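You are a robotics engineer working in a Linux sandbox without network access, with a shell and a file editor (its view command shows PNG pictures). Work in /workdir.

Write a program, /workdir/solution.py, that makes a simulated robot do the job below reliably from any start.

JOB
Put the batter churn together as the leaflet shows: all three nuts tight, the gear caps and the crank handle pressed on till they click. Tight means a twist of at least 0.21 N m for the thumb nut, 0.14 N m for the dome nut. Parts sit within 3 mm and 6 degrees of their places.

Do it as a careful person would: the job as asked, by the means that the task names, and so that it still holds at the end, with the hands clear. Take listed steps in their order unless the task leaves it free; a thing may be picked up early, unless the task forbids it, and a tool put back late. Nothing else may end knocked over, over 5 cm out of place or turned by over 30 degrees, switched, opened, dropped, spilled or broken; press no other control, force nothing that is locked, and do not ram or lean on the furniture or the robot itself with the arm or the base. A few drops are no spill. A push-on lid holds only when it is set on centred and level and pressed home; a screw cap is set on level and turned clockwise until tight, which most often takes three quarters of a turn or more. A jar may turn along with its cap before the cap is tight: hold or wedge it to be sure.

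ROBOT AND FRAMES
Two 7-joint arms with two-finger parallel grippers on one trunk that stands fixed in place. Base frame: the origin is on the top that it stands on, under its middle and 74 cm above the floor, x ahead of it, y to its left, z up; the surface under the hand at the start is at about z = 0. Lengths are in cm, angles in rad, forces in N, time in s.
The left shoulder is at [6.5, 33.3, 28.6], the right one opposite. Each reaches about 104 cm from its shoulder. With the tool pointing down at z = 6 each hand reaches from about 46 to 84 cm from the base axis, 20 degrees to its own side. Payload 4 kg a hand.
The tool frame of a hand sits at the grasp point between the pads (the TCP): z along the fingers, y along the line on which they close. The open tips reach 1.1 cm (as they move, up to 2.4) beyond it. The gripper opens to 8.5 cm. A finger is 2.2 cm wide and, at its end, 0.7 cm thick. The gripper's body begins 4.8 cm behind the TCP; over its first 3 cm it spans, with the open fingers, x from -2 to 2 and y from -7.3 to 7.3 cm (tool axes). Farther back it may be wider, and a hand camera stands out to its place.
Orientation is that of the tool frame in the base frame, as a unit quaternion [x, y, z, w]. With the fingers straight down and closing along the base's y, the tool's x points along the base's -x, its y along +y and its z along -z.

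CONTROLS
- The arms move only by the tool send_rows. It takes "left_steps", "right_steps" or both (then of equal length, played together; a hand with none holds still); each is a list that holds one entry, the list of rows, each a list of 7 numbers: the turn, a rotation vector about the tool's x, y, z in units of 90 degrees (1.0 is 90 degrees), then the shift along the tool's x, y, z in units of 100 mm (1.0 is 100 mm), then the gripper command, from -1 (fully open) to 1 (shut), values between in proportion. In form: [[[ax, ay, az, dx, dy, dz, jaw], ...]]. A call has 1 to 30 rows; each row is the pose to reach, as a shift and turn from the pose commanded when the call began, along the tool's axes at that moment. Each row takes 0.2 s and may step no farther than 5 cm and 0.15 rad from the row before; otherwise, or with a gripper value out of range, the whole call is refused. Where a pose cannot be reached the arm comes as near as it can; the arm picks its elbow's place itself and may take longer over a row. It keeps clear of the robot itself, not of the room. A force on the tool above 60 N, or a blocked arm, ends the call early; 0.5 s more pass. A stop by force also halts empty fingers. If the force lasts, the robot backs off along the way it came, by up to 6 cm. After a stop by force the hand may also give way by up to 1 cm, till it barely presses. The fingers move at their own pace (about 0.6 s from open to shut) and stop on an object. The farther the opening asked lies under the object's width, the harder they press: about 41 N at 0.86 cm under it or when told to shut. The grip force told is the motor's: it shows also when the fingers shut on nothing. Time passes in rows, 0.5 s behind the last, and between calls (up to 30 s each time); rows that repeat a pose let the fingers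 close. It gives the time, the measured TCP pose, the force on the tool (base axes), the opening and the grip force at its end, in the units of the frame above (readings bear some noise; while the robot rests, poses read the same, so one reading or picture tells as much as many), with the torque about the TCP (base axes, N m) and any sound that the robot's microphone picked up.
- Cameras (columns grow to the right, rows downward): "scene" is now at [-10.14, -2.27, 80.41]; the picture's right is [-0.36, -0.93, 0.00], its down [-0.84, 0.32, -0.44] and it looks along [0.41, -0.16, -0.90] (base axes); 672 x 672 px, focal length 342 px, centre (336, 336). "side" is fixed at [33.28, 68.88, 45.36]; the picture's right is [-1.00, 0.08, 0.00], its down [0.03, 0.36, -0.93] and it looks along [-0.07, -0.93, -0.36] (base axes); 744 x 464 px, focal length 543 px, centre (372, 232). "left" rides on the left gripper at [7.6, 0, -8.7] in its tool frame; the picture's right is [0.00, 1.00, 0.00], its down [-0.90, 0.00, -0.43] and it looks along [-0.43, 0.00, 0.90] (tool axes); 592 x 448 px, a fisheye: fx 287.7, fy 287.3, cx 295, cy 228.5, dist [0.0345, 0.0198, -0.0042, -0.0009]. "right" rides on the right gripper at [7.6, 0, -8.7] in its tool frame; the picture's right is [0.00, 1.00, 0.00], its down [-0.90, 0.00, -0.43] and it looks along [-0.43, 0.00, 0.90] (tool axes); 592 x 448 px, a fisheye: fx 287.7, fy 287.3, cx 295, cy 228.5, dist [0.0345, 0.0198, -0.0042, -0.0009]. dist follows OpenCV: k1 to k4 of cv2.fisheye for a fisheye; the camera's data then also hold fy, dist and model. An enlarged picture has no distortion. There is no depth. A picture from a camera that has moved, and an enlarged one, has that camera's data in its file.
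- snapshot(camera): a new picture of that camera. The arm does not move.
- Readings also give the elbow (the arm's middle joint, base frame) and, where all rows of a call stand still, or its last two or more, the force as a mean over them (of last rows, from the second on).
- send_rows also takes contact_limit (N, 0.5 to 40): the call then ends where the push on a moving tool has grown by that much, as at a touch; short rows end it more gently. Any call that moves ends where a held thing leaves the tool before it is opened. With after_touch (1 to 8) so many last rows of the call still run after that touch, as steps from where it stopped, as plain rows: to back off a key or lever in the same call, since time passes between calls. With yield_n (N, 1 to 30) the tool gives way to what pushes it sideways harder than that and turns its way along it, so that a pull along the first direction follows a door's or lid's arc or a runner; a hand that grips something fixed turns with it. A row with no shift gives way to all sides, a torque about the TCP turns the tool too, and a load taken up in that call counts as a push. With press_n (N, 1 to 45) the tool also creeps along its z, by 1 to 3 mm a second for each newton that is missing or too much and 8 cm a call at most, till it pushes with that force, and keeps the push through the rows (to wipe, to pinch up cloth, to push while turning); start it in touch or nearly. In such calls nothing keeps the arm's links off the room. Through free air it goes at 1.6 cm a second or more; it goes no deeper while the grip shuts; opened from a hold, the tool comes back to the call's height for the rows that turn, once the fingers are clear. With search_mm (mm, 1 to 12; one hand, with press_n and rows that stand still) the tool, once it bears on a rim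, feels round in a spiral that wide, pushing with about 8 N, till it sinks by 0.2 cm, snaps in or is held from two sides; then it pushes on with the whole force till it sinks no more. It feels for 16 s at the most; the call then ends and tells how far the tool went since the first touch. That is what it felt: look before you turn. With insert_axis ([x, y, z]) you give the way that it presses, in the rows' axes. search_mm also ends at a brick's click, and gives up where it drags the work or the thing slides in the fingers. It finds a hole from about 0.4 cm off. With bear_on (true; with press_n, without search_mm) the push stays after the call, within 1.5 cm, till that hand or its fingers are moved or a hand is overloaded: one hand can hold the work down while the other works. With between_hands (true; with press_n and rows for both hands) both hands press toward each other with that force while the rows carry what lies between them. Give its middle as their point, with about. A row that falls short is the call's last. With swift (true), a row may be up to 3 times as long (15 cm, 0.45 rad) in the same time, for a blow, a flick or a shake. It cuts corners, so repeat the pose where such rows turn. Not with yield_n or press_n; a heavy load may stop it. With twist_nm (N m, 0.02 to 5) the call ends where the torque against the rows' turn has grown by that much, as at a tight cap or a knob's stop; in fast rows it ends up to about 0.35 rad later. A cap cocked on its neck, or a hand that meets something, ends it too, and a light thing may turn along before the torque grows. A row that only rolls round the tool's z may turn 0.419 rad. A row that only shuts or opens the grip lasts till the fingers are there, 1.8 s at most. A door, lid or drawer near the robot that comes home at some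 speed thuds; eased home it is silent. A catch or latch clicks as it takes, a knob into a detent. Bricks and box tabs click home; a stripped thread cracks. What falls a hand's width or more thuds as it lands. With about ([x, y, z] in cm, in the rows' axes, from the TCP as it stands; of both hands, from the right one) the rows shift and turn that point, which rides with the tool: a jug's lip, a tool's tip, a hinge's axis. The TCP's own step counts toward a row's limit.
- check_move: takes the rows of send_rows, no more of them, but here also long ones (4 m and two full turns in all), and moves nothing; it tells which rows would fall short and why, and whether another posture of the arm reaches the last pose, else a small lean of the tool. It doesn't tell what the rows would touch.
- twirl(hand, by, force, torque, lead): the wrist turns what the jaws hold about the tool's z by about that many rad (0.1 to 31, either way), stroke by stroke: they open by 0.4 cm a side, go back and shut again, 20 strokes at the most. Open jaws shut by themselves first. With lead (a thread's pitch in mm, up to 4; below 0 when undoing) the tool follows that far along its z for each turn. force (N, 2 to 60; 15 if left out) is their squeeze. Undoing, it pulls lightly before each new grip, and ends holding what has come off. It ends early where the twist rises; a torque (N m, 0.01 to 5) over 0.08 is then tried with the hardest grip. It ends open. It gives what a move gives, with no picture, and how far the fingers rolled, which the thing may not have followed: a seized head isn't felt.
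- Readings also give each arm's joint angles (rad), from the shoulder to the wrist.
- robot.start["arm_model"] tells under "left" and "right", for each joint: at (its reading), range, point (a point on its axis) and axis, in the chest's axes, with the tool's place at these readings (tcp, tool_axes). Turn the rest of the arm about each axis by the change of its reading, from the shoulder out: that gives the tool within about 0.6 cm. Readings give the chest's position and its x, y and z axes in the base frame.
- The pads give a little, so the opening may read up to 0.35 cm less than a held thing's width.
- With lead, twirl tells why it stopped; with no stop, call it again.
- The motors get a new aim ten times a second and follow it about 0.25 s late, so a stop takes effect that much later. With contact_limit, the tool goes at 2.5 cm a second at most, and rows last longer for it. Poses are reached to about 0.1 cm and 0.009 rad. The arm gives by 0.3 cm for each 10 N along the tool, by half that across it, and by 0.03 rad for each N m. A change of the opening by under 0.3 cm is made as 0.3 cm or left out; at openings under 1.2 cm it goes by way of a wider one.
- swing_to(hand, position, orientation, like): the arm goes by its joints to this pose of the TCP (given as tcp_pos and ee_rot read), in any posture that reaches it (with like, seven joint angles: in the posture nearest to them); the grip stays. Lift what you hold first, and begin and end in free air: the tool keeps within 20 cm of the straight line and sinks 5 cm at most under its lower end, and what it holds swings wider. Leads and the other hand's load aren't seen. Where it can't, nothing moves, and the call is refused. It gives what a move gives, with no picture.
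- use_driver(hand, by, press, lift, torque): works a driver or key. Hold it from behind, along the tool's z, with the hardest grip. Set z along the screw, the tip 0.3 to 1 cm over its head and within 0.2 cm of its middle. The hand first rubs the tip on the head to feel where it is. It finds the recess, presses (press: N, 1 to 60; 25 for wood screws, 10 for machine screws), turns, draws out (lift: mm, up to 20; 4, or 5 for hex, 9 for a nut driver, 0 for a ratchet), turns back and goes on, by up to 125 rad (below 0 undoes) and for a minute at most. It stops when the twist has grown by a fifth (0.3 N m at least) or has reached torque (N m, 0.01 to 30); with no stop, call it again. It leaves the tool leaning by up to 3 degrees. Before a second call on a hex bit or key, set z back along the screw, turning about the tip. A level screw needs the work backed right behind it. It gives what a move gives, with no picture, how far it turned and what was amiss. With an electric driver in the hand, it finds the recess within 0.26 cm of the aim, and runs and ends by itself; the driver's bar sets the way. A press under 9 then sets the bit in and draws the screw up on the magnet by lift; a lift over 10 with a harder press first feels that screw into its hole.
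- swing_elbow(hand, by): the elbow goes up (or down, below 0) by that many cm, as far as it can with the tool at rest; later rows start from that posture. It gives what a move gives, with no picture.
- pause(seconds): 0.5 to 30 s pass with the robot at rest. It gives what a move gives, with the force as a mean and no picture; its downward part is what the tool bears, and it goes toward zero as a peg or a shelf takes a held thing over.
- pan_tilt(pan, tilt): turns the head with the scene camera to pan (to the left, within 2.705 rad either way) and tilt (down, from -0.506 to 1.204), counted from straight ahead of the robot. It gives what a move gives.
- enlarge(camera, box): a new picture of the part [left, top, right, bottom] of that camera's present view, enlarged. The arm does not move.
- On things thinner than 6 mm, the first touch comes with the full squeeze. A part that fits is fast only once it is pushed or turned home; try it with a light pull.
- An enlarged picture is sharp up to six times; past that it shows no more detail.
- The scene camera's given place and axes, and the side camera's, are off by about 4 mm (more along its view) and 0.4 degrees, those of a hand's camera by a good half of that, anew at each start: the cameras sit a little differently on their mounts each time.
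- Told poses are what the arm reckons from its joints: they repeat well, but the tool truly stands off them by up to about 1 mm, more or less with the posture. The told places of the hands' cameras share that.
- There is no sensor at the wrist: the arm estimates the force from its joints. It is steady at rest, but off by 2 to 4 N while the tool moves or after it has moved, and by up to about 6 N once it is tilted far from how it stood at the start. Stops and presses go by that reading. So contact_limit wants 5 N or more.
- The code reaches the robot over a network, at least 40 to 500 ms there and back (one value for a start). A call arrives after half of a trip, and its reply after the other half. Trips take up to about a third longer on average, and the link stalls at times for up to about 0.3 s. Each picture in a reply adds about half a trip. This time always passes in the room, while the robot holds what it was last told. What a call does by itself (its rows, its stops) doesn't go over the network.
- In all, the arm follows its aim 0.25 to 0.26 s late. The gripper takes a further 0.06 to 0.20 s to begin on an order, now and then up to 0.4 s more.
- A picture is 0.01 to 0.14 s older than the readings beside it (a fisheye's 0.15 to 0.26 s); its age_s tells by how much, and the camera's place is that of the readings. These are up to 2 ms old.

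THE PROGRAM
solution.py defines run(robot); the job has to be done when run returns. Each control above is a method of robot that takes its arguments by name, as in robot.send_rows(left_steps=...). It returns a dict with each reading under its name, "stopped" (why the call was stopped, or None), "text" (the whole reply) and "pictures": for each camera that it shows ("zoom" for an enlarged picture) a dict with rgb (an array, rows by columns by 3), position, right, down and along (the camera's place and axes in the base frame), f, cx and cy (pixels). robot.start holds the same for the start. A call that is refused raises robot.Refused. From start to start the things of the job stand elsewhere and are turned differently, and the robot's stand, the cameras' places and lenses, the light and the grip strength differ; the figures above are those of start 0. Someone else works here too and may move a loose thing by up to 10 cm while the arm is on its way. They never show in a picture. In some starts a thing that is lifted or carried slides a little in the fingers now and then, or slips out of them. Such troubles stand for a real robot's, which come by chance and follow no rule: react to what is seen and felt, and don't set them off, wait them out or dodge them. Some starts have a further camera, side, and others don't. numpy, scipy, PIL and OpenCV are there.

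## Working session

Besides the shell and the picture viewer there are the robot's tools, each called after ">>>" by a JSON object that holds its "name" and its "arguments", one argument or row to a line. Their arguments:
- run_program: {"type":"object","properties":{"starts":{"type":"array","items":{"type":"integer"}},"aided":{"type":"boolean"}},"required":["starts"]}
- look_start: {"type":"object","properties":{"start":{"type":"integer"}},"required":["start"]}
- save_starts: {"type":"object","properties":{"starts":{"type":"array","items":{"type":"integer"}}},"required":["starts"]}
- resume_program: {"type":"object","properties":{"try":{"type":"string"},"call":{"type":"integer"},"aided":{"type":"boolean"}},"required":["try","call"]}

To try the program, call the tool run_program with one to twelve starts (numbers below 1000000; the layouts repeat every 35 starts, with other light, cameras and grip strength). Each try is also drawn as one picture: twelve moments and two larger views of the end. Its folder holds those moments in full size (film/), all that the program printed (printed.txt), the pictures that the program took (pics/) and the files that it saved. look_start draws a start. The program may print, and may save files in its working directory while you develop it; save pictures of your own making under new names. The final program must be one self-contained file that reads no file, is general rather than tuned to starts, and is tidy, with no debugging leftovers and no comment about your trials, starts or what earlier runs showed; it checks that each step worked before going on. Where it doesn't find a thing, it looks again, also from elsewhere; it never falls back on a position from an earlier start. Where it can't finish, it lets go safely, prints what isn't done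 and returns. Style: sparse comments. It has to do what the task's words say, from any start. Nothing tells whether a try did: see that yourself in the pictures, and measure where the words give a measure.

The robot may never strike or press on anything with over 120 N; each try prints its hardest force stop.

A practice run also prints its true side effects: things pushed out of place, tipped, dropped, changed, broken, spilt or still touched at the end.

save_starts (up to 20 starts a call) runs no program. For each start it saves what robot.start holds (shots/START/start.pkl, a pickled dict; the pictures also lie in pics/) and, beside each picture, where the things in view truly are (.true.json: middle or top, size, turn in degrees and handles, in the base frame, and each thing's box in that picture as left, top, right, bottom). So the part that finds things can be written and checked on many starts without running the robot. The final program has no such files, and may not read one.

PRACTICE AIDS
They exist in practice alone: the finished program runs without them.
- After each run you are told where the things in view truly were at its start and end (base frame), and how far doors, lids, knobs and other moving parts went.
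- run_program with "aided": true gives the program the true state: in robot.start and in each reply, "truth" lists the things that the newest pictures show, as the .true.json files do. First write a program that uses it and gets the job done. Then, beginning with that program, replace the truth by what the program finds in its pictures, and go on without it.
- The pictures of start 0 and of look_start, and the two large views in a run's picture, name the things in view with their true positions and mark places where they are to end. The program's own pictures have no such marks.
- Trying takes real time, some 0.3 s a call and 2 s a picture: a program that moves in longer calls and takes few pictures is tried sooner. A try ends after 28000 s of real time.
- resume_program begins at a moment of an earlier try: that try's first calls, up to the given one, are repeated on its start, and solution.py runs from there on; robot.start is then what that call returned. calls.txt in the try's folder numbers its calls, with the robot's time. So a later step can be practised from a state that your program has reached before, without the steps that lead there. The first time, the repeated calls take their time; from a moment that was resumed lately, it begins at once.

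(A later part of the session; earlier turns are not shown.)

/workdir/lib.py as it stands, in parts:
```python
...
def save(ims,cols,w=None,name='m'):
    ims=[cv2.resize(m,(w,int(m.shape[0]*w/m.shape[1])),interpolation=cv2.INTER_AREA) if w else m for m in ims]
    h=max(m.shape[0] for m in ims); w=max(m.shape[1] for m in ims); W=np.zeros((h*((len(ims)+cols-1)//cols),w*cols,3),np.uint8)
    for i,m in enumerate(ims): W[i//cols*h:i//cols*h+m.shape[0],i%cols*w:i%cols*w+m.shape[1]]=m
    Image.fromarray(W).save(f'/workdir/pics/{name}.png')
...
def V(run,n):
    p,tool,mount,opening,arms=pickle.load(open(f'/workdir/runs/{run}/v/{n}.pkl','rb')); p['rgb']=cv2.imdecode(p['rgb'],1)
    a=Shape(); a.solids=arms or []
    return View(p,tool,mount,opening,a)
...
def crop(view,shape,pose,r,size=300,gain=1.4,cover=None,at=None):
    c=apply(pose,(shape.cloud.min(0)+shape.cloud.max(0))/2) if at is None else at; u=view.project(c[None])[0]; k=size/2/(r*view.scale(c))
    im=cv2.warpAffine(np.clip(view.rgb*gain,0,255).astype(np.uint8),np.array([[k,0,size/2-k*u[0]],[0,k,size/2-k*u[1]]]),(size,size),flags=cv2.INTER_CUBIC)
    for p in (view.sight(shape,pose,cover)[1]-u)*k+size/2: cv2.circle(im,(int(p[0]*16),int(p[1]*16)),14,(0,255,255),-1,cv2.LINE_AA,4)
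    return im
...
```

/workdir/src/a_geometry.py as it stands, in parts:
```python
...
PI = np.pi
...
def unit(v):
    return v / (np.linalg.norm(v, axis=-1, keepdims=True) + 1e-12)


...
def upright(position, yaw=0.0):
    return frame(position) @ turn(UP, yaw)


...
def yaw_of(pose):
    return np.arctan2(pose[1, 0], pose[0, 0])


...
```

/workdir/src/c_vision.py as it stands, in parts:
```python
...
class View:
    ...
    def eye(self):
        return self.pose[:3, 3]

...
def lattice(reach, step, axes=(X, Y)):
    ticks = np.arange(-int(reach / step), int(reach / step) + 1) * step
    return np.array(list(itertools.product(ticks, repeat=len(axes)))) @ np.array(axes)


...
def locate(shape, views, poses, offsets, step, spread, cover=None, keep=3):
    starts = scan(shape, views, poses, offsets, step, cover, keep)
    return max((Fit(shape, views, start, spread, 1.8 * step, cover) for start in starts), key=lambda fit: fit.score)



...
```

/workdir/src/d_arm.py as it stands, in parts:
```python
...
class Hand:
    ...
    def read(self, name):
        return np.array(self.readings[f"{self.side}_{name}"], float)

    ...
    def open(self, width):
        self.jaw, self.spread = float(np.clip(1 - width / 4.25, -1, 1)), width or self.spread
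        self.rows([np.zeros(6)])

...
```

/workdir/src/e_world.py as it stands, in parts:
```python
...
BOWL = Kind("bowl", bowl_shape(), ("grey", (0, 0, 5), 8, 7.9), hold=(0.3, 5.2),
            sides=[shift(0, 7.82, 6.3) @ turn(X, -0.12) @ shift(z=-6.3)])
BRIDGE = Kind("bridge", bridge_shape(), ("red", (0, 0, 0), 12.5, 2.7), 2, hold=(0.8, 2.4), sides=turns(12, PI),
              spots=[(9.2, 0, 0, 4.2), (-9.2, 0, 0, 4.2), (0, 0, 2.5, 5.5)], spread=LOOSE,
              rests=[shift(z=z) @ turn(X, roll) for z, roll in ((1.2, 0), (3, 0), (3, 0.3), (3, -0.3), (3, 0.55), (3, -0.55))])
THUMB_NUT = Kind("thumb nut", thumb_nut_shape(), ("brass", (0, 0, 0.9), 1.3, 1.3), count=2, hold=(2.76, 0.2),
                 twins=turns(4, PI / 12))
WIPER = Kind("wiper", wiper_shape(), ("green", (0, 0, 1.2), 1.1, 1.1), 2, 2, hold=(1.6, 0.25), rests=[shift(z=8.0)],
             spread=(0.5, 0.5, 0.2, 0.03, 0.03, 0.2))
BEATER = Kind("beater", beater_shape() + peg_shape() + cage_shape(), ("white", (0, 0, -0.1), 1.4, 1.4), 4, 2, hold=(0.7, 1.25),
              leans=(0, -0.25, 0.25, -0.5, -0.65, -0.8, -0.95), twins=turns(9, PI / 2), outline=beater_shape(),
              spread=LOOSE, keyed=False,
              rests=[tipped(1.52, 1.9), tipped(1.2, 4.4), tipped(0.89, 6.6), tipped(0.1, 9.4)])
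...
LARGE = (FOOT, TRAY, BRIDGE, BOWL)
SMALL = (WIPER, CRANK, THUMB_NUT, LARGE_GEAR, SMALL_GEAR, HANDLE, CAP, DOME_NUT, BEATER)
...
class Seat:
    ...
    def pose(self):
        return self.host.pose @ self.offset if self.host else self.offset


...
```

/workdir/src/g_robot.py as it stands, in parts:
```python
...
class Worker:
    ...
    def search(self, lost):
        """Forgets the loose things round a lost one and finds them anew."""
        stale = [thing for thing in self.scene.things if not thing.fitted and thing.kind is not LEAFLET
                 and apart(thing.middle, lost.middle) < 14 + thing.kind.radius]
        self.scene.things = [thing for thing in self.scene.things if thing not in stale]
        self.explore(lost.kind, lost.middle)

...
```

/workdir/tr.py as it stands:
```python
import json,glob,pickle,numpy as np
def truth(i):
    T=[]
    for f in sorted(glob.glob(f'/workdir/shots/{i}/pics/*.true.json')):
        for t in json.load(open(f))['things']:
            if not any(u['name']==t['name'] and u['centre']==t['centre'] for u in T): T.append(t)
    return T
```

```bash
cd /workdir && cat src/c_vision.py src/z_debug.py lib.py ed.py
```

```text
# ---------------------------------------------------------------- seeing

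CAMERA_LEAN = 0.4447
MOUNT = frame((7.57, 0, -8.7)) @ turn(Y, -CAMERA_LEAN) @ turn(UP, PI / 2)


def tip_reach(opening):
    return 2.4 - 5.7 * (1 - np.sqrt(1 - ((opening / 2 - 0.5) / 5.7) ** 2))


def hand_boxes(opening):
    """The gripper as boxes (low corner, high corner) in the tool frame, for one side of y."""
    gap, tip = opening / 2, tip_reach(opening)
    return np.array([
        [(-1.1, gap, tip - 1.8), (1.1, gap + 0.8, tip)],
        [(-1.15, gap, tip - 3.8), (1.15, gap + 1.5, tip - 1.8)],
        [(-1.95, gap * 0.8, tip - 5.5), (1.95, gap + 2.9, tip - 3.8)],
        [(-2.0, 0, -8.0), (2.0, 4.9 + gap * 0.57, min(tip - 5.5, -4.8))],
        [(-3.2, 0, -14.0), (3.2, 3.8, -7.0)],
        [(-5.8, 0, -11.5), (-3.0, 1.8, -7.0)],
        [(3.0, 0, -12.0), (9.7, 1.6, -7.6)],
        [(0.0, 0, -15.8), (8.2, 4.7, -12.3)]])


def finger_shape(opening):
    shape = Shape()
    for (low, high), flip in itertools.product(hand_boxes(opening)[:5], (1, -1)):
        shape.solids.append(np.column_stack([np.r_[np.eye(3), -np.eye(3)] * (1, flip, 1), np.r_[-high, low]]))
    return shape


class View:
    """A hand camera's picture with the place it was taken from."""

    def __init__(self, picture, tool, mount, opening, arms=None):
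        self.rgb, self.tool, self.opening = np.ascontiguousarray(picture["rgb"]), tool, opening
        self.focal = np.array([picture["f"], picture.get("fy", picture["f"])])
        self.centre = np.array([picture["cx"], picture["cy"]])
        self.bend = picture["dist"] if picture.get("model") == "fisheye" else None
        self.size = np.array(self.rgb.shape[1::-1])
        self.smooth = cv2.GaussianBlur(self.rgb.astype(np.float32), (0, 0), 0.8)
        self.cache = {}
        self.pose = tool @ mount
        self.screen = finger_shape(opening).moved(tool) + (arms or Shape())

    @property
    def eye(self):
        return self.pose[:3, 3]

    def pixels(self, local):
        if self.bend is None:
            return self.centre + self.focal * local[..., :2] / np.maximum(local[..., 2:], 0.1)
        radius = np.linalg.norm(local[..., :2], axis=-1, keepdims=True) + 1e-9
        angle = np.arctan2(radius, local[..., 2:])
        return self.centre + self.focal * local[..., :2] / radius * angle * np.polyval([*self.bend[::-1], 1], angle ** 2)

    def project(self, points):
        return self.pixels(apply(inverse(self.pose), points))

    def shows(self, points, margin=4):
        uv = self.project(points)
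        inside = ((uv > margin) & (uv < self.size - 1 - margin)).all(1)
        if self.bend is not None:
            inside &= np.linalg.norm(uv - self.centre, axis=1) < 315 - margin
        inside[inside] = ~self.screen.hides(points[inside], self.eye, -0.06)
        return inside

    def scale(self, point):
        """Pixels per cm at a point."""
        local = apply(inverse(self.pose), point)
        distance = np.linalg.norm(local)
        return self.focal[0] / distance * (max(local[2] / distance, 0.5) ** -1.5 if self.bend is None else 1)

    def slopes(self, blur):
        level = int(np.clip(np.round(np.log2(max(blur, 1e-3) / 1.1)), 0, 4))
        if level not in self.cache:
            image = self.smooth
            for _ in range(level):
                image = cv2.pyrDown(image)
            image = cv2.GaussianBlur(np.log(image + 14), (0, 0), 0.8)
            self.cache[level] = [cv2.Sobel(image, -1, dx, 1 - dx, scale=0.4) for dx in (1, 0)]
        return 2 ** level, self.cache[level]

    def sight(self, shape, pose, cover=None):
        """The shape's edge points that show here, with their normals in the picture and their contrast."""
        rows = shape.seen_from(apply(inverse(pose), self.eye))
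        points = apply(pose, rows[:, 0])
        keep = self.shows(points)
        if cover is not None:
            keep &= ~cover.hides(points, self.eye, -0.04)
        rows = rows[keep]
        uv, ahead, out = (self.project(apply(pose, rows[:, 0] + 0.01 * step)) for step in (0, rows[:, 1], rows[:, 2]))
        normal = unit(ahead - uv)[:, ::-1] * (1, -1)
        normal *= np.where(((out - uv) * normal).sum(1) < 0, -1, 1)[:, None]
        return rows[:, 0], uv, normal, rows[:, 3]

    def nearest_edges(self, uv, normal, tone, reach):
        """How far along each normal the best edge lies, and how strong it is."""
        steps = np.arange(-reach - 1.5, reach + 1.6, 0.5)
        line = uv[:, None] + normal[:, None] * steps[:, None]
        profile = sum(sample(self.smooth, line + k * (normal[:, ::-1] * (1, -1))[:, None]) for k in (-1.5, 0, 1.5)) / 3
        level = cv2.blur(profile, (11, 1), borderType=cv2.BORDER_REPLICATE)[:, 2:-2] + 14
        strength = contrast((profile[:, :-4] - profile[:, 4:]) / level, tone[:, None])
        steps, rows = steps[2:-2], np.arange(len(uv))
        peaks = (strength[:, 1:-1] >= strength[:, :-2]) & (strength[:, 1:-1] >= strength[:, 2:])
        merit = peaks * np.sqrt(np.maximum(strength[:, 1:-1], 0)) * np.exp(-0.5 * (steps[1:-1] / (0.6 * reach)) ** 2)
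        k = merit.argmax(1) + 1
        before, peak, after = strength[rows, k - 1], strength[rows, k], strength[rows, k + 1]
        offset = steps[k] + 0.25 * np.clip((before - after) / np.minimum(before - 2 * peak + after, -1e-9), -1, 1)
        return offset, peak * peaks[rows, k - 1]


def sample(image, uv):
    uv = uv.astype(np.float32)
    return cv2.remap(image, uv[..., 0], uv[..., 1], cv2.INTER_LINEAR, borderMode=cv2.BORDER_REPLICATE)


def contrast(step, tone):
    return np.where(tone.any(-1), (step * tone).sum(-1), 0.8 * np.linalg.norm(step, axis=-1))


def lattice(reach, step, axes=(X, Y)):
    ticks = np.arange(-int(reach / step), int(reach / step) + 1) * step
    return np.array(list(itertools.product(ticks, repeat=len(axes)))) @ np.array(axes)


def scan(shape, views, poses, offsets, step, cover=None, keep=3):
    """Tries each pose at each offset; returns the few that match the edges in the views best."""
    results = []
    for pose in poses:
        total, count = np.zeros(len(offsets)), 6
        for view in views:
            points, _, normal, tone = view.sight(shape, pose, cover)
            if not len(points):
                continue
            some = np.unique(np.linspace(0, len(points) - 1, 120).astype(int))
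            points, normal, tone = apply(pose, points[some]), normal[some].astype(np.float32), tone[some]
            shrink, (across, down) = view.slopes(0.7 * step * view.scale(pose[:3, 3]))
            uv = view.project(points + offsets[:, None]) / shrink
            across, down = sample(across, uv), sample(down, uv)
            outward = contrast(-across * normal[:, :1] - down * normal[:, 1:], tone.astype(np.float32))
            sideways = 0.8 * np.linalg.norm(across * normal[:, 1:] - down * normal[:, :1], axis=-1)
            total += np.tanh((outward - 0.7 * sideways) / 0.2).sum(1)
            count += len(points)
        for _ in range(min(keep, 2)):
            best = total.argmax()
            results.append((total[best] / count, frame(offsets[best]) @ pose))
            total[np.linalg.norm(offsets - offsets[best], axis=1) < 2.5 * step] = -1e9
    return [pose for _, pose in sorted(results, key=lambda result: -result[0])[:keep]]


def matches(shape, view, pose, reach, cover=None):
    """Model points with the picture's edge points that belong to them."""
    points, uv, normal, tone = view.sight(shape, pose, cover)
    if not len(points):
        return points, uv, normal, np.zeros(0)
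    offset, strength = view.nearest_edges(uv, normal, tone, reach)
    return points, uv + normal * offset[:, None], normal, np.clip((strength - 0.025) / 0.06, 0, 1)


def solve(misses, values, spread, weight, softness, rounds=3):
    """Robust least squares on pixel misses, with the values drawn toward zero by their spread."""
    for _ in range(rounds):
        miss = misses(values)
        slope = np.column_stack([(misses(values + 1e-4 * step) - miss) / 1e-4 for step in np.eye(len(values))])
        trust = 0.25 * weight / (1 + (miss / softness) ** 2) / max(softness, 1) ** 2
        normal = slope.T @ (slope * trust[:, None]) + np.diag(spread ** -2.0)
        values = values - np.linalg.solve(normal, slope.T @ (trust * miss) + values / spread ** 2)
    return values, np.linalg.inv(normal)


class Fit:
    """A shape's pose refined on the edges in some views, with the share of its edges that were found."""

    def __init__(self, shape, views, pose, spread, reach=0.25, cover=None, prior=None):
        prior = pose if prior is None else prior
        spread, values = np.array(spread, float), six_of(inverse(prior) @ pose)
        self.pose, self.score, self.count, self.doubt = pose, 0.0, 0, spread
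        for share in (1, 0.7, 0.45, 0.3, 0.15, 0.1):
            reaches = [max(2.5, share * reach * view.scale(self.pose[:3, 3])) for view in views]
            found = [matches(shape, view, self.pose, r, cover) for view, r in zip(views, reaches)]
            weight = np.concatenate([match[3] for match in found])
            if len(weight) < 8:
                return

            def misses(values):
                placed = prior @ twist(values)
                return np.concatenate([((view.project(apply(placed, points)) - uv) * normal).sum(1)
                                       for view, (points, uv, normal, _) in zip(views, found)])

            values, doubt = solve(misses, values, spread, weight, max(0.8, np.mean(reaches) / 4), 2)
            self.pose, self.doubt = prior @ twist(values), np.sqrt(np.diag(doubt))
        slack = np.concatenate([np.full(len(match[3]), np.hypot(0.9, 0.012 * view.scale(self.pose[:3, 3])))
                                for view, match in zip(views, found)])
        self.count = len(weight)
        self.score = (weight * np.exp(-0.5 * (misses(values) / slack) ** 2)).sum() / (self.count + 4)


def locate(shape, views, poses, offsets, step, spread, cover=None, keep=3):
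    starts = scan(shape, views, poses, offsets, step, cover, keep)
    return max((Fit(shape, views, start, spread, 1.8 * step, cover) for start in starts), key=lambda fit: fit.score)



class Map:
    """One picture as seen from above, in brightness, redness and blueness against the table's wood."""
    CELL, HEIGHT = 0.3, 1.0
    XS, YS = np.arange(-6, 76, CELL), np.arange(-88, 80, CELL)
    POINTS = np.stack(np.broadcast_arrays(XS[:, None], YS, HEIGHT), -1)

    def __init__(self, view):
        self.view = view
        self.valid = view.shows(self.POINTS.reshape(-1, 3)).reshape(self.POINTS.shape[:2])
        red, green, blue = np.log(sample(view.smooth, view.project(self.POINTS)) + 6).transpose(2, 0, 1)
        tones = np.stack([green, red - green, blue - green], -1)
        seen = tones[self.valid]
        self.tones = tones - np.median(seen[seen[:, 2] < np.percentile(seen[:, 2], 20)], 0)
        self.tray = np.zeros_like(self.valid)

    def ground(self, cells):
        """The colour that prevails round each of these cells."""
        cells = cells & self.valid
        tones = np.where(cells[..., None], self.tones, np.median(self.tones[cells], 0) if cells.any() else 0)
        coarse = np.clip(tones[::3, ::3] * 60 + 128, 0, 255).astype(np.uint8)
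        return (cv2.resize(cv2.medianBlur(coarse, 9), cells.shape[::-1]) - 128.0) / 60

    def share(self, colour):
        light, red, blue = self.tones.transpose(2, 0, 1)
        grey = ramp(blue, 0.08, 0.2) * ramp(red, -0.03, -0.13) * ramp(red, -0.48, -0.38)
        if colour in ("white", "black"):
            around = np.where(self.tray[..., None], self.ground(self.tray), self.ground(~self.tray))
            odd = ramp(np.linalg.norm((self.tones - around) * (1, 1.5, 1.5), axis=-1), 0.08, 0.3)
            return grey * odd * (ramp(light, -0.6, -0.3) if colour == "white" else ramp(light, -0.15, -0.45))
        return {"red": ramp(red, 0.15, 0.35), "green": ramp(red, -0.36, -0.48) * ramp(blue, 0.35, 0.25),
                "brass": ramp(blue, -0.15, -0.35), "grey": grey, "wood": ramp(blue, 0.2, 0.1)}[colour]

    def patches(self, colour, half_x, half_y, free):
        """Poses of the patches of a colour and size that stand out in the free cells, the clearest first."""
        skip = 3 if half_x > 5 else 1
        share = np.where(self.valid & free, self.share(colour), 0.2 * ~self.valid)[::skip, ::skip].astype(np.float32)
        band, cell = min(half_y, 2.0), self.CELL * skip
        spots = lattice(np.hypot(half_x, half_y) + band, cell)
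        yaws = [0.0] if half_x == half_y else np.arange(0, PI, PI / 24)
        levels = []
        for yaw in yaws:
            beyond = np.linalg.norm(np.maximum(abs(apply(turn(UP, -yaw), spots)[:, :2]) - (half_x - band, half_y - band), 0), axis=1)
            inside, around = beyond < band, (beyond > 1.2 * band) & (beyond < 2 * band)
            kernel = inside / inside.sum() - 0.8 * around / around.sum()
            levels.append(cv2.filter2D(share, -1, kernel.reshape(round(len(spots) ** 0.5), -1)))
        level, reach = np.max(levels, 0), 2 * int(1.5 * half_y / cell) + 3
        peaks = (level >= cv2.dilate(level, np.ones((reach, reach), np.uint8))) & (level > 0.3)
        found = zip(level[peaks], self.POINTS[::skip, ::skip][peaks], np.argmax(levels, 0)[peaks])
        return [upright(point, yaws[k]) for _, point, k in sorted(found, key=lambda patch: -patch[0])]

    def right_edge(self):
        """The y at which the wood ends on the right, if that shows."""
        rows = self.valid & (self.XS[:, None] > 15) & (self.XS[:, None] < 65)
        wood = (self.share("wood") * rows).sum(0) / np.maximum(rows.sum(0), 1)
        rise = np.convolve(wood, np.r_[np.ones(6), 0, -np.ones(6)] / 6, "same")
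        rise *= (np.roll(rows.sum(0), 7) > 25) & (self.YS < -38) & (self.YS > -86)
        return self.YS[rise.argmax()] if rise.max() > 0.55 else None


def ramp(values, none, full):
    return np.clip((values - none) / (full - none), 0, 1)

# ======== development harness (not part of the final file)
import pickle, time, traceback, sys
_L = open('log.txt', 'w'); _T0 = time.time()
np.set_printoptions(precision=2, suppress=True, linewidth=200, legacy='1.25')
def dbg(*a): print(*a, file=_L, flush=True)
class _Spy:
    def __init__(s, robot): s.r = robot; s.start = robot.start; s.Refused = robot.Refused; s.n = 0; s.pics = 0
    def __getattr__(s, name):
        def f(**k):
            side = k.get('hand') or k.get('camera') or ('left' if 'left_steps' in k else 'right' if 'right_steps' in k else '')
            opt = {a: b for a, b in k.items() if a not in ('left_steps', 'right_steps', 'hand', 'camera', 'orientation', 'like', 'position', 'box')}
            try: r = getattr(s.r, name)(**k)
            except s.r.Refused as e:
                dbg('   REFUSED', name, side, k.get('position'), e); raise
            s.n += 1
            extra = [l for l in r['text'].split('\n') if not l.startswith(('time_s', 'left_', 'right_', 'chest', 'head', 'left joints', 'right joints', 'truth'))]
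            if name in ('enlarge', 'snapshot'): s.pics += 1; _moves(r); return r
            if name == 'pause' and not extra: return r
            _moves(r)
            h = side or 'left'; st = k.get(h + '_steps')
            dbg(f"   #{s.n} t{r.get('time_s', 0):.0f} {h[0]} {name[:5]}", f"{len(st[0])}r j{st[0][-1][6]:.2f}" if st else '', opt or '', r.get(h + '_tcp_pos'), 'F', r.get(h + '_force'), 'w', r.get(h + '_grip_width'), r.get(h + '_gripper_force'),
                ('J',r.get(h+'_joint angles'),'T',r.get(h+'_ft_torque')) if name=='twirl' or 'twist_nm' in k else '', ('STOP ' + str(r['stopped']).replace('the force on the tool changed by as much as was asked; the commanded pose now lies on the row\'s line, as far along as the tool got','touch').replace('stopped in ','')) if r['stopped'] else '', ' | '.join(e for e in extra if e != r['stopped'] and not e.startswith('stopped')))
            return r
        return f
_seen={}; _W=[]; _held={}; _TF=open('truth.txt','w')
from scipy.optimize import linear_sum_assignment as _lsa
def _moves(r):
    try: _moves_(r)
    except Exception as e: dbg('HARNESS',repr(e))
def _moves_(r):
    T=r.get('truth') or []
    n=_W[0].left.robot.n if _W else 0
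    for name in {t['name'] for t in T}:
        now=[t for t in T if t['name']==name]; old=_seen.setdefault(name,[])
        pairs=list(zip(*_lsa(np.array([[np.linalg.norm(np.subtract(t['centre'],u['centre'])) for u in old] for t in now])))) if old else []
        for i,t in enumerate(now):
            if i not in [a for a,b in pairs]: old.append(dict(t))
        for i,j in pairs:
            t,u=now[i],old[j]; c=np.array(t['centre']); d=np.linalg.norm(c-u['centre'])
            if d>3 and len(old)<2 and name in ('wire beater','bowl wiper','small gear','gear cap','thumb nut'): old.append(dict(t)); continue
            h=next((h for w in _W for h in w.hands if h.load and _TN.get(h.load.kind.name,h.load.kind.name)==name and (np.linalg.norm(h.read('tcp_pos')-u['centre'])<h.load.kind.radius+4.5 or u.get('held'))),None)
            if h:
                P=frame(r[h.side+'_tcp_pos'],Rotation.from_quat(r[h.side+'_ee_rot']).as_matrix()) if h.side+'_tcp_pos' in r else h.pose; rel=apply(inverse(P),c)
                if u.get('held') and np.linalg.norm(rel-u['rel'])>0.3: dbg('SLIDE',n,name,u['rel'],'->',rel,'at',c,t['yaw'],t['tilt']); u['rel']=rel
                if not u.get('held'): u['rel']=rel
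                u['held']=True
            elif u.get('held'): u['held']=False; dbg('LEFT',n,name,t['centre'],t['yaw'],t['tilt'])
            if d>0.16 or abs(t['tilt']-u['tilt'])>1 or abs(wrap(t['yaw']-u['yaw'],360))>1 or h:
                if not h and (d>0.16 or abs(t['tilt']-u['tilt'])>1 or abs(wrap(t['yaw']-u['yaw'],360))>1): dbg('TRUTH',n,name,u['centre'],u['yaw'],u['tilt'],'->',t['centre'],t['yaw'],t['tilt'])
                print(n,name,t['centre'],t['yaw'],t['tilt'],file=_TF,flush=True)
                u.update(t)
_WI=Worker.__init__
def _wi(s,robot): _WI(s,robot); _W[:]=[s]
Worker.__init__=_wi
_TN={'foot':'churn foot','bowl':'steel mixing bowl','bridge':'churn bridge','wiper':'bowl wiper','beater':'wire beater'}
def report(scene, T):
    for t in scene.things:
        c=[u for u in T if u['name']==_TN.get(t.kind.name,t.kind.name)]; e=''
        if c:
            u=min(c,key=lambda u:np.linalg.norm(u['centre']-t.middle)); e=f"err {t.middle-u['centre']} tilt {np.degrees(tilt_of(t.pose)):.0f}/{u['tilt']} yaw {np.degrees(yaw_of(t.pose)):.0f}/{u['yaw']}"
        dbg(' R' if not c or np.linalg.norm(t.middle-u['centre'])<1.2 or t.kind is LEAFLET else 'TRUTH-MISS',t.kind.name,t.middle.round(1),round(t.score,2),e)
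    dbg('walls',scene.walls)
_pick=[]
_V=View.__init__
def _vi(s,picture,tool,mount,opening,arms=None):
    _V(s,picture,tool,mount,opening,arms); s.raw=(picture,tool,mount,opening); s.n=len(_pick); _pick.append(1)
    if _KEEP:
        import os; os.makedirs('v',exist_ok=True)
        p=dict(picture); p['rgb']=cv2.imencode('.jpg',picture['rgb'],[1,95])[1]; pickle.dump((p,tool,mount,opening,arms and arms.solids),open(f'v/{s.n}.pkl','wb'))
View.__init__=_vi
_KEEP=True
_run = run
def run(robot):
    spy = _Spy(robot)
    global _START
    _START = robot.start
    try: _run(spy)
    except Exception:
        dbg(''.join(l for l in traceback.format_exc().splitlines(True)[-9:] if '^^' not in l)); print(traceback.format_exc().splitlines()[-1])
    for w in _W: checkpoint(w,'end')
    dbg('real', round(time.time() - _T0), 'cpu', round(time.process_time()), 'calls', spy.n, 'pics', spy.pics)
_KINDS={k.name:k for k in LARGE+SMALL+(RACK,LEAFLET)}
def checkpoint(w,name):
    if name=='calib' and _seen: report(w.scene,[u for v in _seen.values() for u in v])
    r=w.left.robot; dbg('CHECKPOINT',name,'call',r.n,'real',round(time.time()-_T0))
    pickle.dump(([(t.kind.name,t.pose,t.score,t.fitted) for t in w.scene.things],w.scene.right_wall,[(h.mount,h.jaw) for h in w.hands],{k:v for k,v in w.left.readings.items() if k not in('pictures',)},_START,w.scene.clutter),open(f'ck_{name}.pkl','wb'))
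def restore(robot,cls,path):
    things,wall,hands,readings,start,*rest=pickle.load(open('/workdir/runs/'+path,'rb'))
    global _START
    _START=start; robot.start={**start,**readings,**{k:v for k,v in robot.start.items() if k!='pictures'}}
    w=cls(robot); w.scene.right_wall=wall
    if rest: w.scene.clutter=rest[0]
    for n,p,s,f in things: t=Thing(_KINDS[n],p,s); t.fitted=f; w.scene.things.append(t)
    for h,(m,j) in zip(w.hands,hands): h.mount,h.jaw=m,j
    return w
import glob,pickle,json
from PIL import Image
for _f in sorted(glob.glob('/workdir/src/[a-i]_*.py')): exec(compile(open(_f).read(),_f,'exec'))
np.set_printoptions(precision=2,suppress=True,linewidth=170)
from tr import truth
def views_of(run):
    return [(s,View(p,T,MOUNT,8.5),q) for s,p,T,q in pickle.load(open(run+'/survey.pkl','rb'))]
def draw(view,shape,pose,im=None,col=(0,255,255),gain=1.3):
    im=np.clip(view.rgb*gain,0,255).astype(np.uint8) if im is None else im
    for u in view.sight(shape,pose)[1]: cv2.circle(im,(int(u[0]*16),int(u[1]*16)),14,col,-1,cv2.LINE_AA,4)
    return im
def save(ims,cols,w=None,name='m'):
    ims=[cv2.resize(m,(w,int(m.shape[0]*w/m.shape[1])),interpolation=cv2.INTER_AREA) if w else m for m in ims]
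    h=max(m.shape[0] for m in ims); w=max(m.shape[1] for m in ims); W=np.zeros((h*((len(ims)+cols-1)//cols),w*cols,3),np.uint8)
    for i,m in enumerate(ims): W[i//cols*h:i//cols*h+m.shape[0],i%cols*w:i%cols*w+m.shape[1]]=m
    Image.fromarray(W).save(f'/workdir/pics/{name}.png')
def dbg(*a): pass
def V(run,n):
    p,tool,mount,opening,arms=pickle.load(open(f'/workdir/runs/{run}/v/{n}.pkl','rb')); p['rgb']=cv2.imdecode(p['rgb'],1)
    a=Shape(); a.solids=arms or []
    return View(p,tool,mount,opening,a)
def allV(run): 
    import os
    return {n:V(run,n) for n in range(2,len(os.listdir(f'/workdir/runs/{run}/v')))}
def crop(view,shape,pose,r,size=300,gain=1.4,cover=None,at=None):
    c=apply(pose,(shape.cloud.min(0)+shape.cloud.max(0))/2) if at is None else at; u=view.project(c[None])[0]; k=size/2/(r*view.scale(c))
    im=cv2.warpAffine(np.clip(view.rgb*gain,0,255).astype(np.uint8),np.array([[k,0,size/2-k*u[0]],[0,k,size/2-k*u[1]]]),(size,size),flags=cv2.INTER_CUBIC)
    for p in (view.sight(shape,pose,cover)[1]-u)*k+size/2: cv2.circle(im,(int(p[0]*16),int(p[1]*16)),14,(0,255,255),-1,cv2.LINE_AA,4)
    return im
class _R:
    Refused=Exception
def offline(path):
    things,wall,hands,readings,start,*rest=pickle.load(open('/workdir/runs/'+path,'rb'))
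    r=_R(); r.start={**start,**readings}; w=globals().get('Assembler',Handler)(r); w.scene.right_wall=wall
    K={k.name:k for k in LARGE+SMALL+(RACK,LEAFLET)}
    if rest: w.scene.clutter=rest[0]
    for n,p,s,f in things: t=Thing(K[n],p,s); t.fitted=f; w.scene.things.append(t)
    for h,(m,j) in zip(w.hands,hands): h.mount,h.jaw=m,j
    return w
def sub(p,a,b,n=1):
    s=open('/workdir/src/'+p).read(); assert a in s,(p,a); assert n==0 or s.count(a)==n,(p,a,s.count(a)); open('/workdir/src/'+p,'w').write(s.replace(a,b))
def between(p,a,b,new):
    s=open('/workdir/src/'+p).read(); i=s.index(a); j=s.index(b,i) if b else len(s); open('/workdir/src/'+p,'w').write(s[:i]+new+s[j:])
```

```bash
cd /workdir && grep -n '===== thumb' runs/022_start7/log.txt | head; awk '/===== thumb nut/{c++} c==1' runs/022_start7/log.txt | sed 's/  */ /g; s/\[ /[/g; s/ \]/]/g' | cut -c1-200 | head -70
```

```text
150:===== thumb nut right 1.05 lean 0.2 [ 27.67 -20.98   0.94]
181:===== thumb nut right 0.37 lean 0.0 [40.88  4.13 12.69]
241:===== thumb nut right 1.12 lean 0.2 [ 27.7  -26.75   0.95]
===== thumb nut right 1.05 lean 0.2 [27.67 -20.98 0.94]
 #160 t254 l swing [40.69, 26.14, 27.52] F [-0.8, 0.4, 1.3] w 1.73 0.1 
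 #161 t257 l swing [32.55, 47.89, 32.07] F [-0.6, 0.6, 1.6] w 1.73 0.1 
 #162 t259 l swing [15.05, 56.26, 34.98] F [0.3, 1.3, 1.6] w 1.73 0.0 
 #163 t261 r send_ 1r j-0.05 [31.03, -33.01, 35.01] F [1.9, 1.3, 2.7] w 4.51 0.0 
 #164 t264 r swing [21.25, -24.37, 10.19] F [2.6, 0.7, 2.9] w 4.51 0.0 
far thumb nut 79 0.87 78 [0. -0.11 0.09 -0. -0. 0.25]
 #167 t267 r send_ 4r j-0.05 [28.27, -20.99, 4.75] F [0.5, -0.5, 3.0] w 4.51 0.0 
near 80 0.56 151 0.85 [27.69 -21.11 0.34] tilt 0.001
 #170 t269 r send_ 1r j-0.05 [28.26, -20.99, 4.69] F [-0.3, -0.3, 2.6] w 4.51 0.1 
 #171 t271 r send_ 5r j-0.05 {'contact_limit': 9} [27.92, -21.09, 3.03] F [2.1, -0.2, 4.1] w 4.51 0.0 
 #172 t272 r send_ 1r j1.00 [27.91, -21.11, 3.02] F [2.2, -0.3, 4.3] w 2.76 38.3 
grip 2.76
 #173 t275 r send_ 10r j1.00 {'contact_limit': 20} [27.92, -21.12, 7.51] F [1.4, 1.4, 0.1] w 2.76 38.9 
held 81 [0.66, 0.69, 0.81] 2 [-1.37 -0.05 1.63 0.02 -0.11 0.01]
 #176 t280 r swing [33.9, 0.27, 24.46] F [1.7, 1.2, 0.4] w 2.76 38.6 
track 82 0.73 409 [-0.03 -1.53 -0.26 -0.01 -0. 0.04]
 #180 t284 r send_ 7r j1.00 [40.95, 3.89, 18.9] F [0.3, 1.3, 1.7] w 2.76 38.8 
seat 83 0.7 45 [0.53 -1.29 0.42 -0. -0. 0.]
 #183 t286 r send_ 3r j1.00 [40.97, 3.75, 15.94] F [1.2, -0.3, 1.6] w 2.76 38.6 
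held 85 [0.76, 0.8, 0.81] 0 [-0.16 -0.25 -0.04 0. -0.01 -0.01]
 #186 t289 r send_ 5r j1.00 [41.01, 3.81, 15.78] F [2.3, 0.9, 2.2] w 2.76 38.6 
 #settle [0.08 -0.01 0.11] [-2.2 2.33 1.46]
 #187 t292 r send_ 12r j1.00 {'contact_limit': 7} [41.01, 3.8, 15.19] F [1.8, -0.5, 3.2] w 2.76 38.6 STOP row 12 (right hand): touch 
lowered 0.12 [0.08 -0.11]
LEFT 188 thumb nut [41.0, 4.1, 12.8] -51.0 49
TRUTH 188 thumb nut [40.8, 3.6, 13.1] -58.0 0 -> [41.0, 4.1, 12.8] -51.0 49
 #188 t293 r send_ 1r j0.14 [41.01, 3.8, 15.18] F [1.8, -0.5, 2.8] w 3.65 0.1 
 #189 t294 r send_ 4r j0.14 [41.42, 4.12, 17.87] F [1.1, 1.3, 0.4] w 3.65 0.0 
confirm 86 0.26 73 [0.06 0.24 0.37 -0.03 0.05 -0.03] [40.68 3.58 12.28]
TROUBLE the thumb nut does not sit in its place
```

```bash
cd /workdir && grep 'thumb' runs/022_start7/truth.txt | head -40
```

```text
173 thumb nut [27.6, -21.2, 5.5] -90.0 0
175 thumb nut [27.6, -21.2, 5.5] -90.0 0
176 thumb nut [33.7, 0.0, 22.4] -59.0 0
178 thumb nut [33.7, 0.0, 22.4] -59.0 0
179 thumb nut [33.7, 0.0, 22.4] -59.0 0
180 thumb nut [40.8, 3.6, 16.9] -59.0 0
182 thumb nut [40.8, 3.7, 16.9] -59.0 0
183 thumb nut [40.8, 3.5, 13.9] -58.0 0
185 thumb nut [40.8, 3.5, 13.9] -58.0 1
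186 thumb nut [40.8, 3.6, 13.7] -58.0 1
187 thumb nut [40.8, 3.6, 13.1] -58.0 0
188 thumb nut [41.0, 4.1, 12.8] -51.0 49
269 thumb nut [27.6, -27.0, 5.5] -90.0 0
271 thumb nut [27.6, -26.9, 5.4] -90.0 0
272 thumb nut [37.2, -3.2, 25.9] -43.0 1
274 thumb nut [37.2, -3.2, 25.9] -43.0 1
275 thumb nut [37.2, -3.2, 25.9] -43.0 1
276 thumb nut [40.6, 3.7, 16.9] -43.0 1
278 thumb nut [40.6, 3.7, 16.9] -43.0 1
279 thumb nut [41.3, 4.8, 12.6] -57.0 24
279 thumb nut [41.0, 4.3, 14.3] -43.0 0
281 thumb nut [41.3, 4.8, 12.7] -58.0 21
281 thumb nut [40.9, 4.2, 14.3] -43.0 0
282 thumb nut [41.3, 4.9, 12.5] -56.0 26
282 thumb nut [41.0, 4.3, 14.3] -43.0 1
283 thumb nut [41.4, 4.9, 12.5] -58.0 26
283 thumb nut [41.0, 4.2, 14.2] -43.0 2
284 thumb nut [41.4, 4.9, 12.5] -58.0 26
284 thumb nut [40.8, 4.1, 14.2] -43.0 2
285 thumb nut [41.5, 5.2, 12.0] -56.0 2
285 thumb nut [40.5, 3.7, 13.3] -43.0 1
286 thumb nut [41.8, 5.6, 12.0] -56.0 5
286 thumb nut [40.9, 4.2, 13.3] -43.0 2
287 thumb nut [41.8, 5.5, 12.0] -56.0 0
287 thumb nut [40.9, 4.0, 13.2] -43.0 4
303 thumb nut [48.2, 4.5, 0.6] -92.0 0
303 thumb nut [40.8, 4.4, 12.7] 107.0 39
304 thumb nut [41.9, 5.2, 12.0] 78.0 0
```

```bash
cd /workdir && awk '/===== thumb nut/{c++} c==2' runs/022_start1/log.txt | sed 's/  */ /g; s/\[ /[/g; s/ \]/]/g' | cut -c1-170 | head -42; grep 'thumb' runs/022_start1/truth.txt | tail -16
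```

```text
===== thumb nut left 1.7 lean 0.2 [22.93 -26.75 0.97]
 #211 t532 l send_ 1r j-0.05 [20.5, 4.72, 16.78] F [0.7, 0.0, -0.8] w 4.43 0.0 
 #212 t535 l swing [26.31, -3.27, 21.17] F [0.1, -0.1, 0.4] w 4.43 0.0 
 #213 t538 l swing [27.12, -11.65, 36.03] F [1.3, 0.0, -0.8] w 4.43 0.1 
 #214 t540 l swing [27.66, -7.67, 26.2] F [0.7, 0.2, 1.0] w 4.43 0.1 
 #215 t542 l swing [25.87, -19.53, 10.19] F [1.4, -0.1, 0.2] w 4.43 0.0 
far thumb nut 94 0.89 76 [0.13 0.7 -0.03 -0. -0. 0.27]
 #218 t545 l send_ 4r j-0.05 [22.59, -25.91, 4.7] F [0.9, 0.5, 0.3] w 4.43 0.0 
near 95 0.79 149 0.87 [23.11 -26. 0.44] tilt 0.0
 #221 t547 l send_ 1r j-0.05 [22.5, -25.8, 4.84] F [0.9, -0.1, -0.1] w 4.43 0.0 
 #222 t549 l send_ 5r j-0.05 {'contact_limit': 9} [22.83, -25.92, 3.11] F [1.0, 0.3, 0.4] w 4.43 0.0 
TRUTH 223 thumb nut [23.1, -26.0, 1.0] -89.0 0 -> [23.1, -26.0, 1.0] -93.0 0
 #223 t550 l send_ 1r j1.00 [22.85, -25.93, 3.11] F [-0.2, -0.3, 0.6] w 2.69 25.9 
grip 2.69
 #224 t553 l send_ 9r j1.00 {'contact_limit': 20} [22.89, -25.88, 7.68] F [0.5, 0.5, -1.0] w 2.69 25.9 
held 96 [0.28, 0.6, 0.82] 2 [-0.75 0.14 2.18 0. -0.12 0.54]
 #227 t558 l swing [25.66, -12.19, 7.64] F [0.6, 0.4, -0.6] w 2.69 25.4 
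 #228 t563 l swing [18.08, 33.06, 24.45] F [2.0, -0.6, -0.8] w 2.65 26.3 
track 97 0.72 237 [-0.11 0.24 0.07 -0. -0. -0.06]
SLIDE 232 thumb nut [0.18 -0.02 2.09] -> [0.3 -0.02 2.42] at [21.5 26.2 16.5] 80.0 1
 #232 t568 l send_ 7r j1.00 [21.61, 26.08, 18.93] F [1.0, -0.3, -0.3] w 2.65 25.5 
seat 98 0.91 45 [-0.06 0.21 0.43 -0. 0. -0.]
 #235 t571 l send_ 3r j1.00 [21.63, 26.09, 15.99] F [0.5, -0.1, 0.9] w 2.65 25.3 
held 100 [0.18, 0.61, 0.81] 2 [1.15 -0.01 2.17 0.08 -0.07 0.11]
 #238 t574 l send_ 5r j1.00 [21.52, 26.17, 16.01] F [-0.6, -0.5, 0.0] w 2.65 25.6 
 #settle [-0.42 0.24 -0.06] [0.54 3.09 -2.53]
 #239 t576 l send_ 5r j1.00 [21.57, 26.11, 16.0] F [1.1, 0.8, -0.4] w 2.65 25.7 
 #settle [0.08 -0.36 -0.16] [0.54 3.09 -2.53]
 #240 t579 l send_ 12r j1.00 {'contact_limit': 7} [21.58, 26.12, 15.48] F [0.3, 0.2, 0.3] w 2.65 25.3 STOP row 10 (left hand): touch 
lowered 0.16 [0.18 -0.26]
LEFT 241 thumb nut [21.9, 25.7, 12.9] 70.0 53
TRUTH 241 thumb nut [21.4, 26.2, 13.1] 80.0 1 -> [21.9, 25.7, 12.9] 70.0 53
 #241 t580 l send_ 1r j0.14 [21.58, 26.12, 15.47] F [0.3, 0.2, 0.0] w 3.72 0.0 
 #242 t582 l send_ 4r j0.14 [21.99, 25.91, 18.12] F [-0.1, 0.4, -1.3] w 3.72 0.1 
confirm 101 0.13 73 [0. 0.03 -1.35 0.01 -0.06 0.35] [21.29 26.27 12.11]
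TROUBLE the thumb nut does not sit in its place
207 thumb nut [20.5, 4.7, 12.0] -178.0 0
223 thumb nut [23.1, -26.0, 1.0] -93.0 0
224 thumb nut [23.1, -26.0, 5.6] -93.0 0
226 thumb nut [23.1, -26.0, 5.5] -93.0 0
227 thumb nut [25.9, -12.3, 5.6] -93.0 0
228 thumb nut [17.9, 33.2, 22.1] 80.0 1
230 thumb nut [18.0, 33.2, 22.1] 80.0 1
231 thumb nut [18.0, 33.2, 22.1] 80.0 1
232 thumb nut [21.5, 26.2, 16.5] 80.0 1
234 thumb nut [21.5, 26.2, 16.6] 80.0 1
235 thumb nut [21.5, 26.2, 13.6] 79.0 1
237 thumb nut [21.5, 26.2, 13.7] 79.0 1
238 thumb nut [21.4, 26.2, 13.7] 80.0 1
239 thumb nut [21.4, 26.2, 13.6] 80.0 1
240 thumb nut [21.4, 26.2, 13.1] 80.0 1
241 thumb nut [21.9, 25.7, 12.9] 70.0 53
```

```bash
cd /workdir && grep -H '^SLIDE' runs/02[0-2]*/log.txt | sed 's/  */ /g; s/\[ /[/g; s/ \]/]/g; s/runs.//; s/.log.txt:SLIDE//' | awk '{k=$1 $3 $4; if(c[k]++<2) print}' | cut -c1-140 | head -40; ls runs | tail -12; ls runs/022_start1 | head -30; cat runs/022_start1/printed.txt | tail -5
```

```text
022_start0 305 bowl wiper [-5.46 0.01 10.33] -> [-5.52 -0.05 16.33] at [44.5 -54.1 5.3] -88.0 0
022_start0 306 bowl wiper [-5.52 -0.05 16.33] -> [0.61 20.63 21.59] at [44.5 -54.1 5.3] -88.0 0
022_start0 528 gear cap [1.07 5.05 6.57] -> [-7.5 16.84 16.55] at [30. -49.8 1.1] -105.0 0
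022_start0 529 gear cap [-7.5 16.84 16.55] -> [-20.72 17.09 26.97] at [30. -49.8 1.1] -105.0 0
022_start1 232 thumb nut [0.18 -0.02 2.09] -> [0.3 -0.02 2.42] at [21.5 26.2 16.5] 80.0 1
022_start4 287 bowl wiper [-5.66 0.31 10.31] -> [-5.8 0.31 16.36] at [45.3 -29.3 5.3] -90.0 0
022_start4 288 bowl wiper [-5.8 0.31 16.36] -> [3.25 31.46 25.03] at [45.3 -29.3 5.3] -90.0 0
022_start5 307 bowl wiper [5.69 0.35 10.12] -> [-7.99 28.07 18.01] at [41.7 -60.2 5.3] -93.0 0
022_start5 308 bowl wiper [-7.99 28.07 18.01] -> [-45.62 -9.67 25.1] at [41.7 -60.2 5.3] -93.0 0
022_start6 277 bowl wiper [4.08 -0.12 11.12] -> [9.11 24.16 26.98] at [41.3 -33.4 5.3] -80.0 0
022_start6 281 bowl wiper [9.11 24.16 26.98] -> [9.81 35.32 19.95] at [41.3 -33.4 5.3] -80.0 0
022_start7 284 thumb nut [1. 0.33 3.6] -> [1.28 0.46 3.38] at [41.4 4.9 12.5] -58.0 26
022_start7 285 thumb nut [1.28 0.46 3.38] -> [1.89 0.83 2.87] at [41.5 5.2 12.] -56.0 2
022_start8 303 bowl wiper [-5.39 0.21 9.91] -> [-23.53 14.79 25.48] at [42. -24.1 5.3] -87.0 0
022_start8 307 bowl wiper [-23.53 14.79 25.48] -> [-30.06 22.31 16.96] at [42. -24.1 5.3] -87.0 0
022_start8 467 small gear [3.07 -4.57 6.25] -> [-8.68 2.26 21.98] at [22.6 -5. 1.3] -90.0 0
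022_start8 472 small gear [-8.68 2.26 21.98] -> [-16.36 1.01 19.39] at [22.6 -5. 1.3] -90.0 0
022_start8 535 gear cap [-5.05 2.64 5.89] -> [-5.98 2.46 11.76] at [27.9 -10. 1.1] -90.0 0
022_start8 536 gear cap [-5.98 2.46 11.76] -> [-11.62 12.31 20.65] at [27.9 -10. 1.1] -90.0 0
021_start5
021_start6
021_start7
021_start8
022_start0
022_start1
022_start2
022_start4
022_start5
022_start6
022_start7
022_start8
calls.txt
ck_bowl1.pkl
ck_bridge1.pkl
ck_calib.pkl
ck_end.pkl
ck_thumbnut1.pkl
ck_tight1t.pkl
film
film.png
log.txt
pics
printed.txt
solution.py
truth.txt
v
Trouble: no thumb nut is to be seen
Trouble: no thumb nut is to be seen
Trouble: no thumb nut is to be seen
Trouble: no thumb nut is to be seen
Stopped, as it went wrong 7 times. Not done: thumb nuts, wipers, beaters, small gears, gear caps, large gear, crank arm, dome nut, crank handle.
```

```bash
cd /workdir && cat > g1.py <<'E'
exec(open('lib.py').read())
import re,sys
K={k.name:k for k in LARGE+SMALL}
TN={'foot':'churn foot','bowl':'steel mixing bowl','bridge':'churn bridge','wiper':'bowl wiper','beater':'wire beater'}
def cases(run):
    out=[];kind=None;pos=None;tcp=None;first=False
    T=[l for l in open(f'runs/{run}/truth.txt')]
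    for l in open(f'runs/{run}/log.txt'):
        m=re.match(r'far (.*?) \d',l)
        if m: kind=K[m[1]]
        if l.startswith('near'): pos=np.array(re.search(r'\[(.*)\]',l)[1].split(),float)
        m=re.match(r'   #(\d+) t\d+ (\w) send_ 1r j1.00 +\[(.*?)\]',l)
        if m: tcp=np.array(m[3].split(','),float); first=True; side=m[2]; n=int(m[1])
        if l.startswith('held') and first:
            first=False
            nm=TN.get(kind.name,kind.name); c=[]
            for t in T:
                mm=re.match(r'(\d+) (.*?) \[(.*)\] (\S+) (\S+)',t)
                if mm[2]==nm and n<=int(mm[1])<=n+3: c.append((np.array(mm[3].split(','),float),float(mm[4])))
            if not c: continue
            yaw=min(c,key=lambda c:np.linalg.norm(c[0][:2]-pos[:2]))[1]
            out.append((kind,side,int(l.split()[1]),pos,tcp,np.radians(yaw)))
    return out
if __name__=='__main__':
  rows={}
  for s in (0,1,2,4,5,6,7,8):
    run=f'022_start{s}'
    for kind,side,n,pos,tcp,yaw in cases(run):
        if kind in (BEATER,BRIDGE,BOWL): continue
        v=V(run,n); p=pos+v.tool[:3,3]-tcp
        fit=locate(kind.shape,[v],[upright(p,yaw+k) for k in (np.arange(-.13,.14,.065) if kind is THUMB_NUT else [0,PI/2] if kind is WIPER else [0])],lattice(.3,.1,np.eye(3)),.1,(.3,.3,.3,.004,.004,.1),keep=5)
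        d=fit.pose[:3,3]-p; sight=unit(p-v.eye)
        rows.setdefault(kind.name,[]).append(f'{s}{side} {d@sight*10:+.1f}/{np.linalg.norm(d-(d@sight)*sight)*10:.1f}({fit.score:.2f})')
  for k,r in rows.items(): print(k,' '.join(r))
E
python g1.py
```

```text
thumb nut 0r +1.0/0.1(0.84) 0r +1.0/0.0(0.79) 1l +0.4/0.3(0.83) 1l +1.8/0.1(0.79) 4l +0.3/0.3(0.79) 4l +0.4/0.6(0.77) 5r +0.9/0.4(0.80) 5r +2.0/0.2(0.78) 6l +0.5/0.4(0.82) 6l +3.1/0.8(0.78) 7r +1.5/0.5(0.76) 7r +1.5/0.4(0.78) 8l +1.0/0.8(0.80) 8l +1.3/0.2(0.80)
wiper 0r +0.0/0.4(0.62) 0r -0.6/0.4(0.71) 4r -1.1/0.5(0.56) 4r -0.6/0.5(0.78) 5r +2.6/0.4(0.66) 5r -0.9/0.6(0.72) 6l +1.6/0.4(0.67) 6r +0.1/0.3(0.60) 8r -1.9/1.2(0.37) 8r -0.9/0.7(0.51)
small gear 0r +0.3/0.2(0.77) 0r +0.2/0.5(0.83) 5l -0.6/0.4(0.89) 5r +0.2/0.3(0.75) 8r -0.1/0.1(0.80) 8r +0.8/0.1(0.83)
gear cap 0r +0.6/0.4(0.74) 0r +0.2/0.4(0.79) 5l -0.2/0.0(0.78) 5l -0.8/0.4(0.82) 8r +0.4/0.1(0.73) 8r +1.1/0.3(0.70)
large gear 0r +0.2/0.5(0.74) 5r +0.3/0.8(0.74) 8r -0.2/0.2(0.74)
crank arm 0r +0.6/0.5(0.63) 5r +0.4/0.5(0.58) 8l +0.5/0.2(0.60)
crank handle 0r +0.5/0.5(0.72) 5r +0.1/0.5(0.71) 8l +0.4/0.6(0.59)
```

```bash
cd /workdir && cat > g2.py <<'E'
exec(open('g1.py').read().split("if __name__")[0])
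ims=[]
for s,i in ((7,0),(6,1),(4,0)):
    run=f'022_start{s}'
    kind,side,n,pos,tcp,yaw=[c for c in cases(run) if c[0] is THUMB_NUT][i]
    v=V(run,n); p=pos+v.tool[:3,3]-tcp
    fit=locate(kind.shape,[v],[upright(p,yaw+k) for k in np.arange(-.13,.14,.065)],lattice(.05,.05),.1,(.05,.05,.01,.004,.004,.1),keep=5)
    print(v.rgb.shape,fit.score,np.degrees(yaw),np.degrees(yaw_of(fit.pose)))
    ims.append(crop(v,kind.shape,fit.pose,2.0,520))
save(ims,3)
E
python g2.py
```

```text
(592, 592, 3) 0.6935721200844476 -90.0 -97.38038604324538
(592, 592, 3) 0.5870402766195096 -98.0 -98.03054356423159
(592, 592, 3) 0.7729223160475428 -102.0 -109.13601002925111
```

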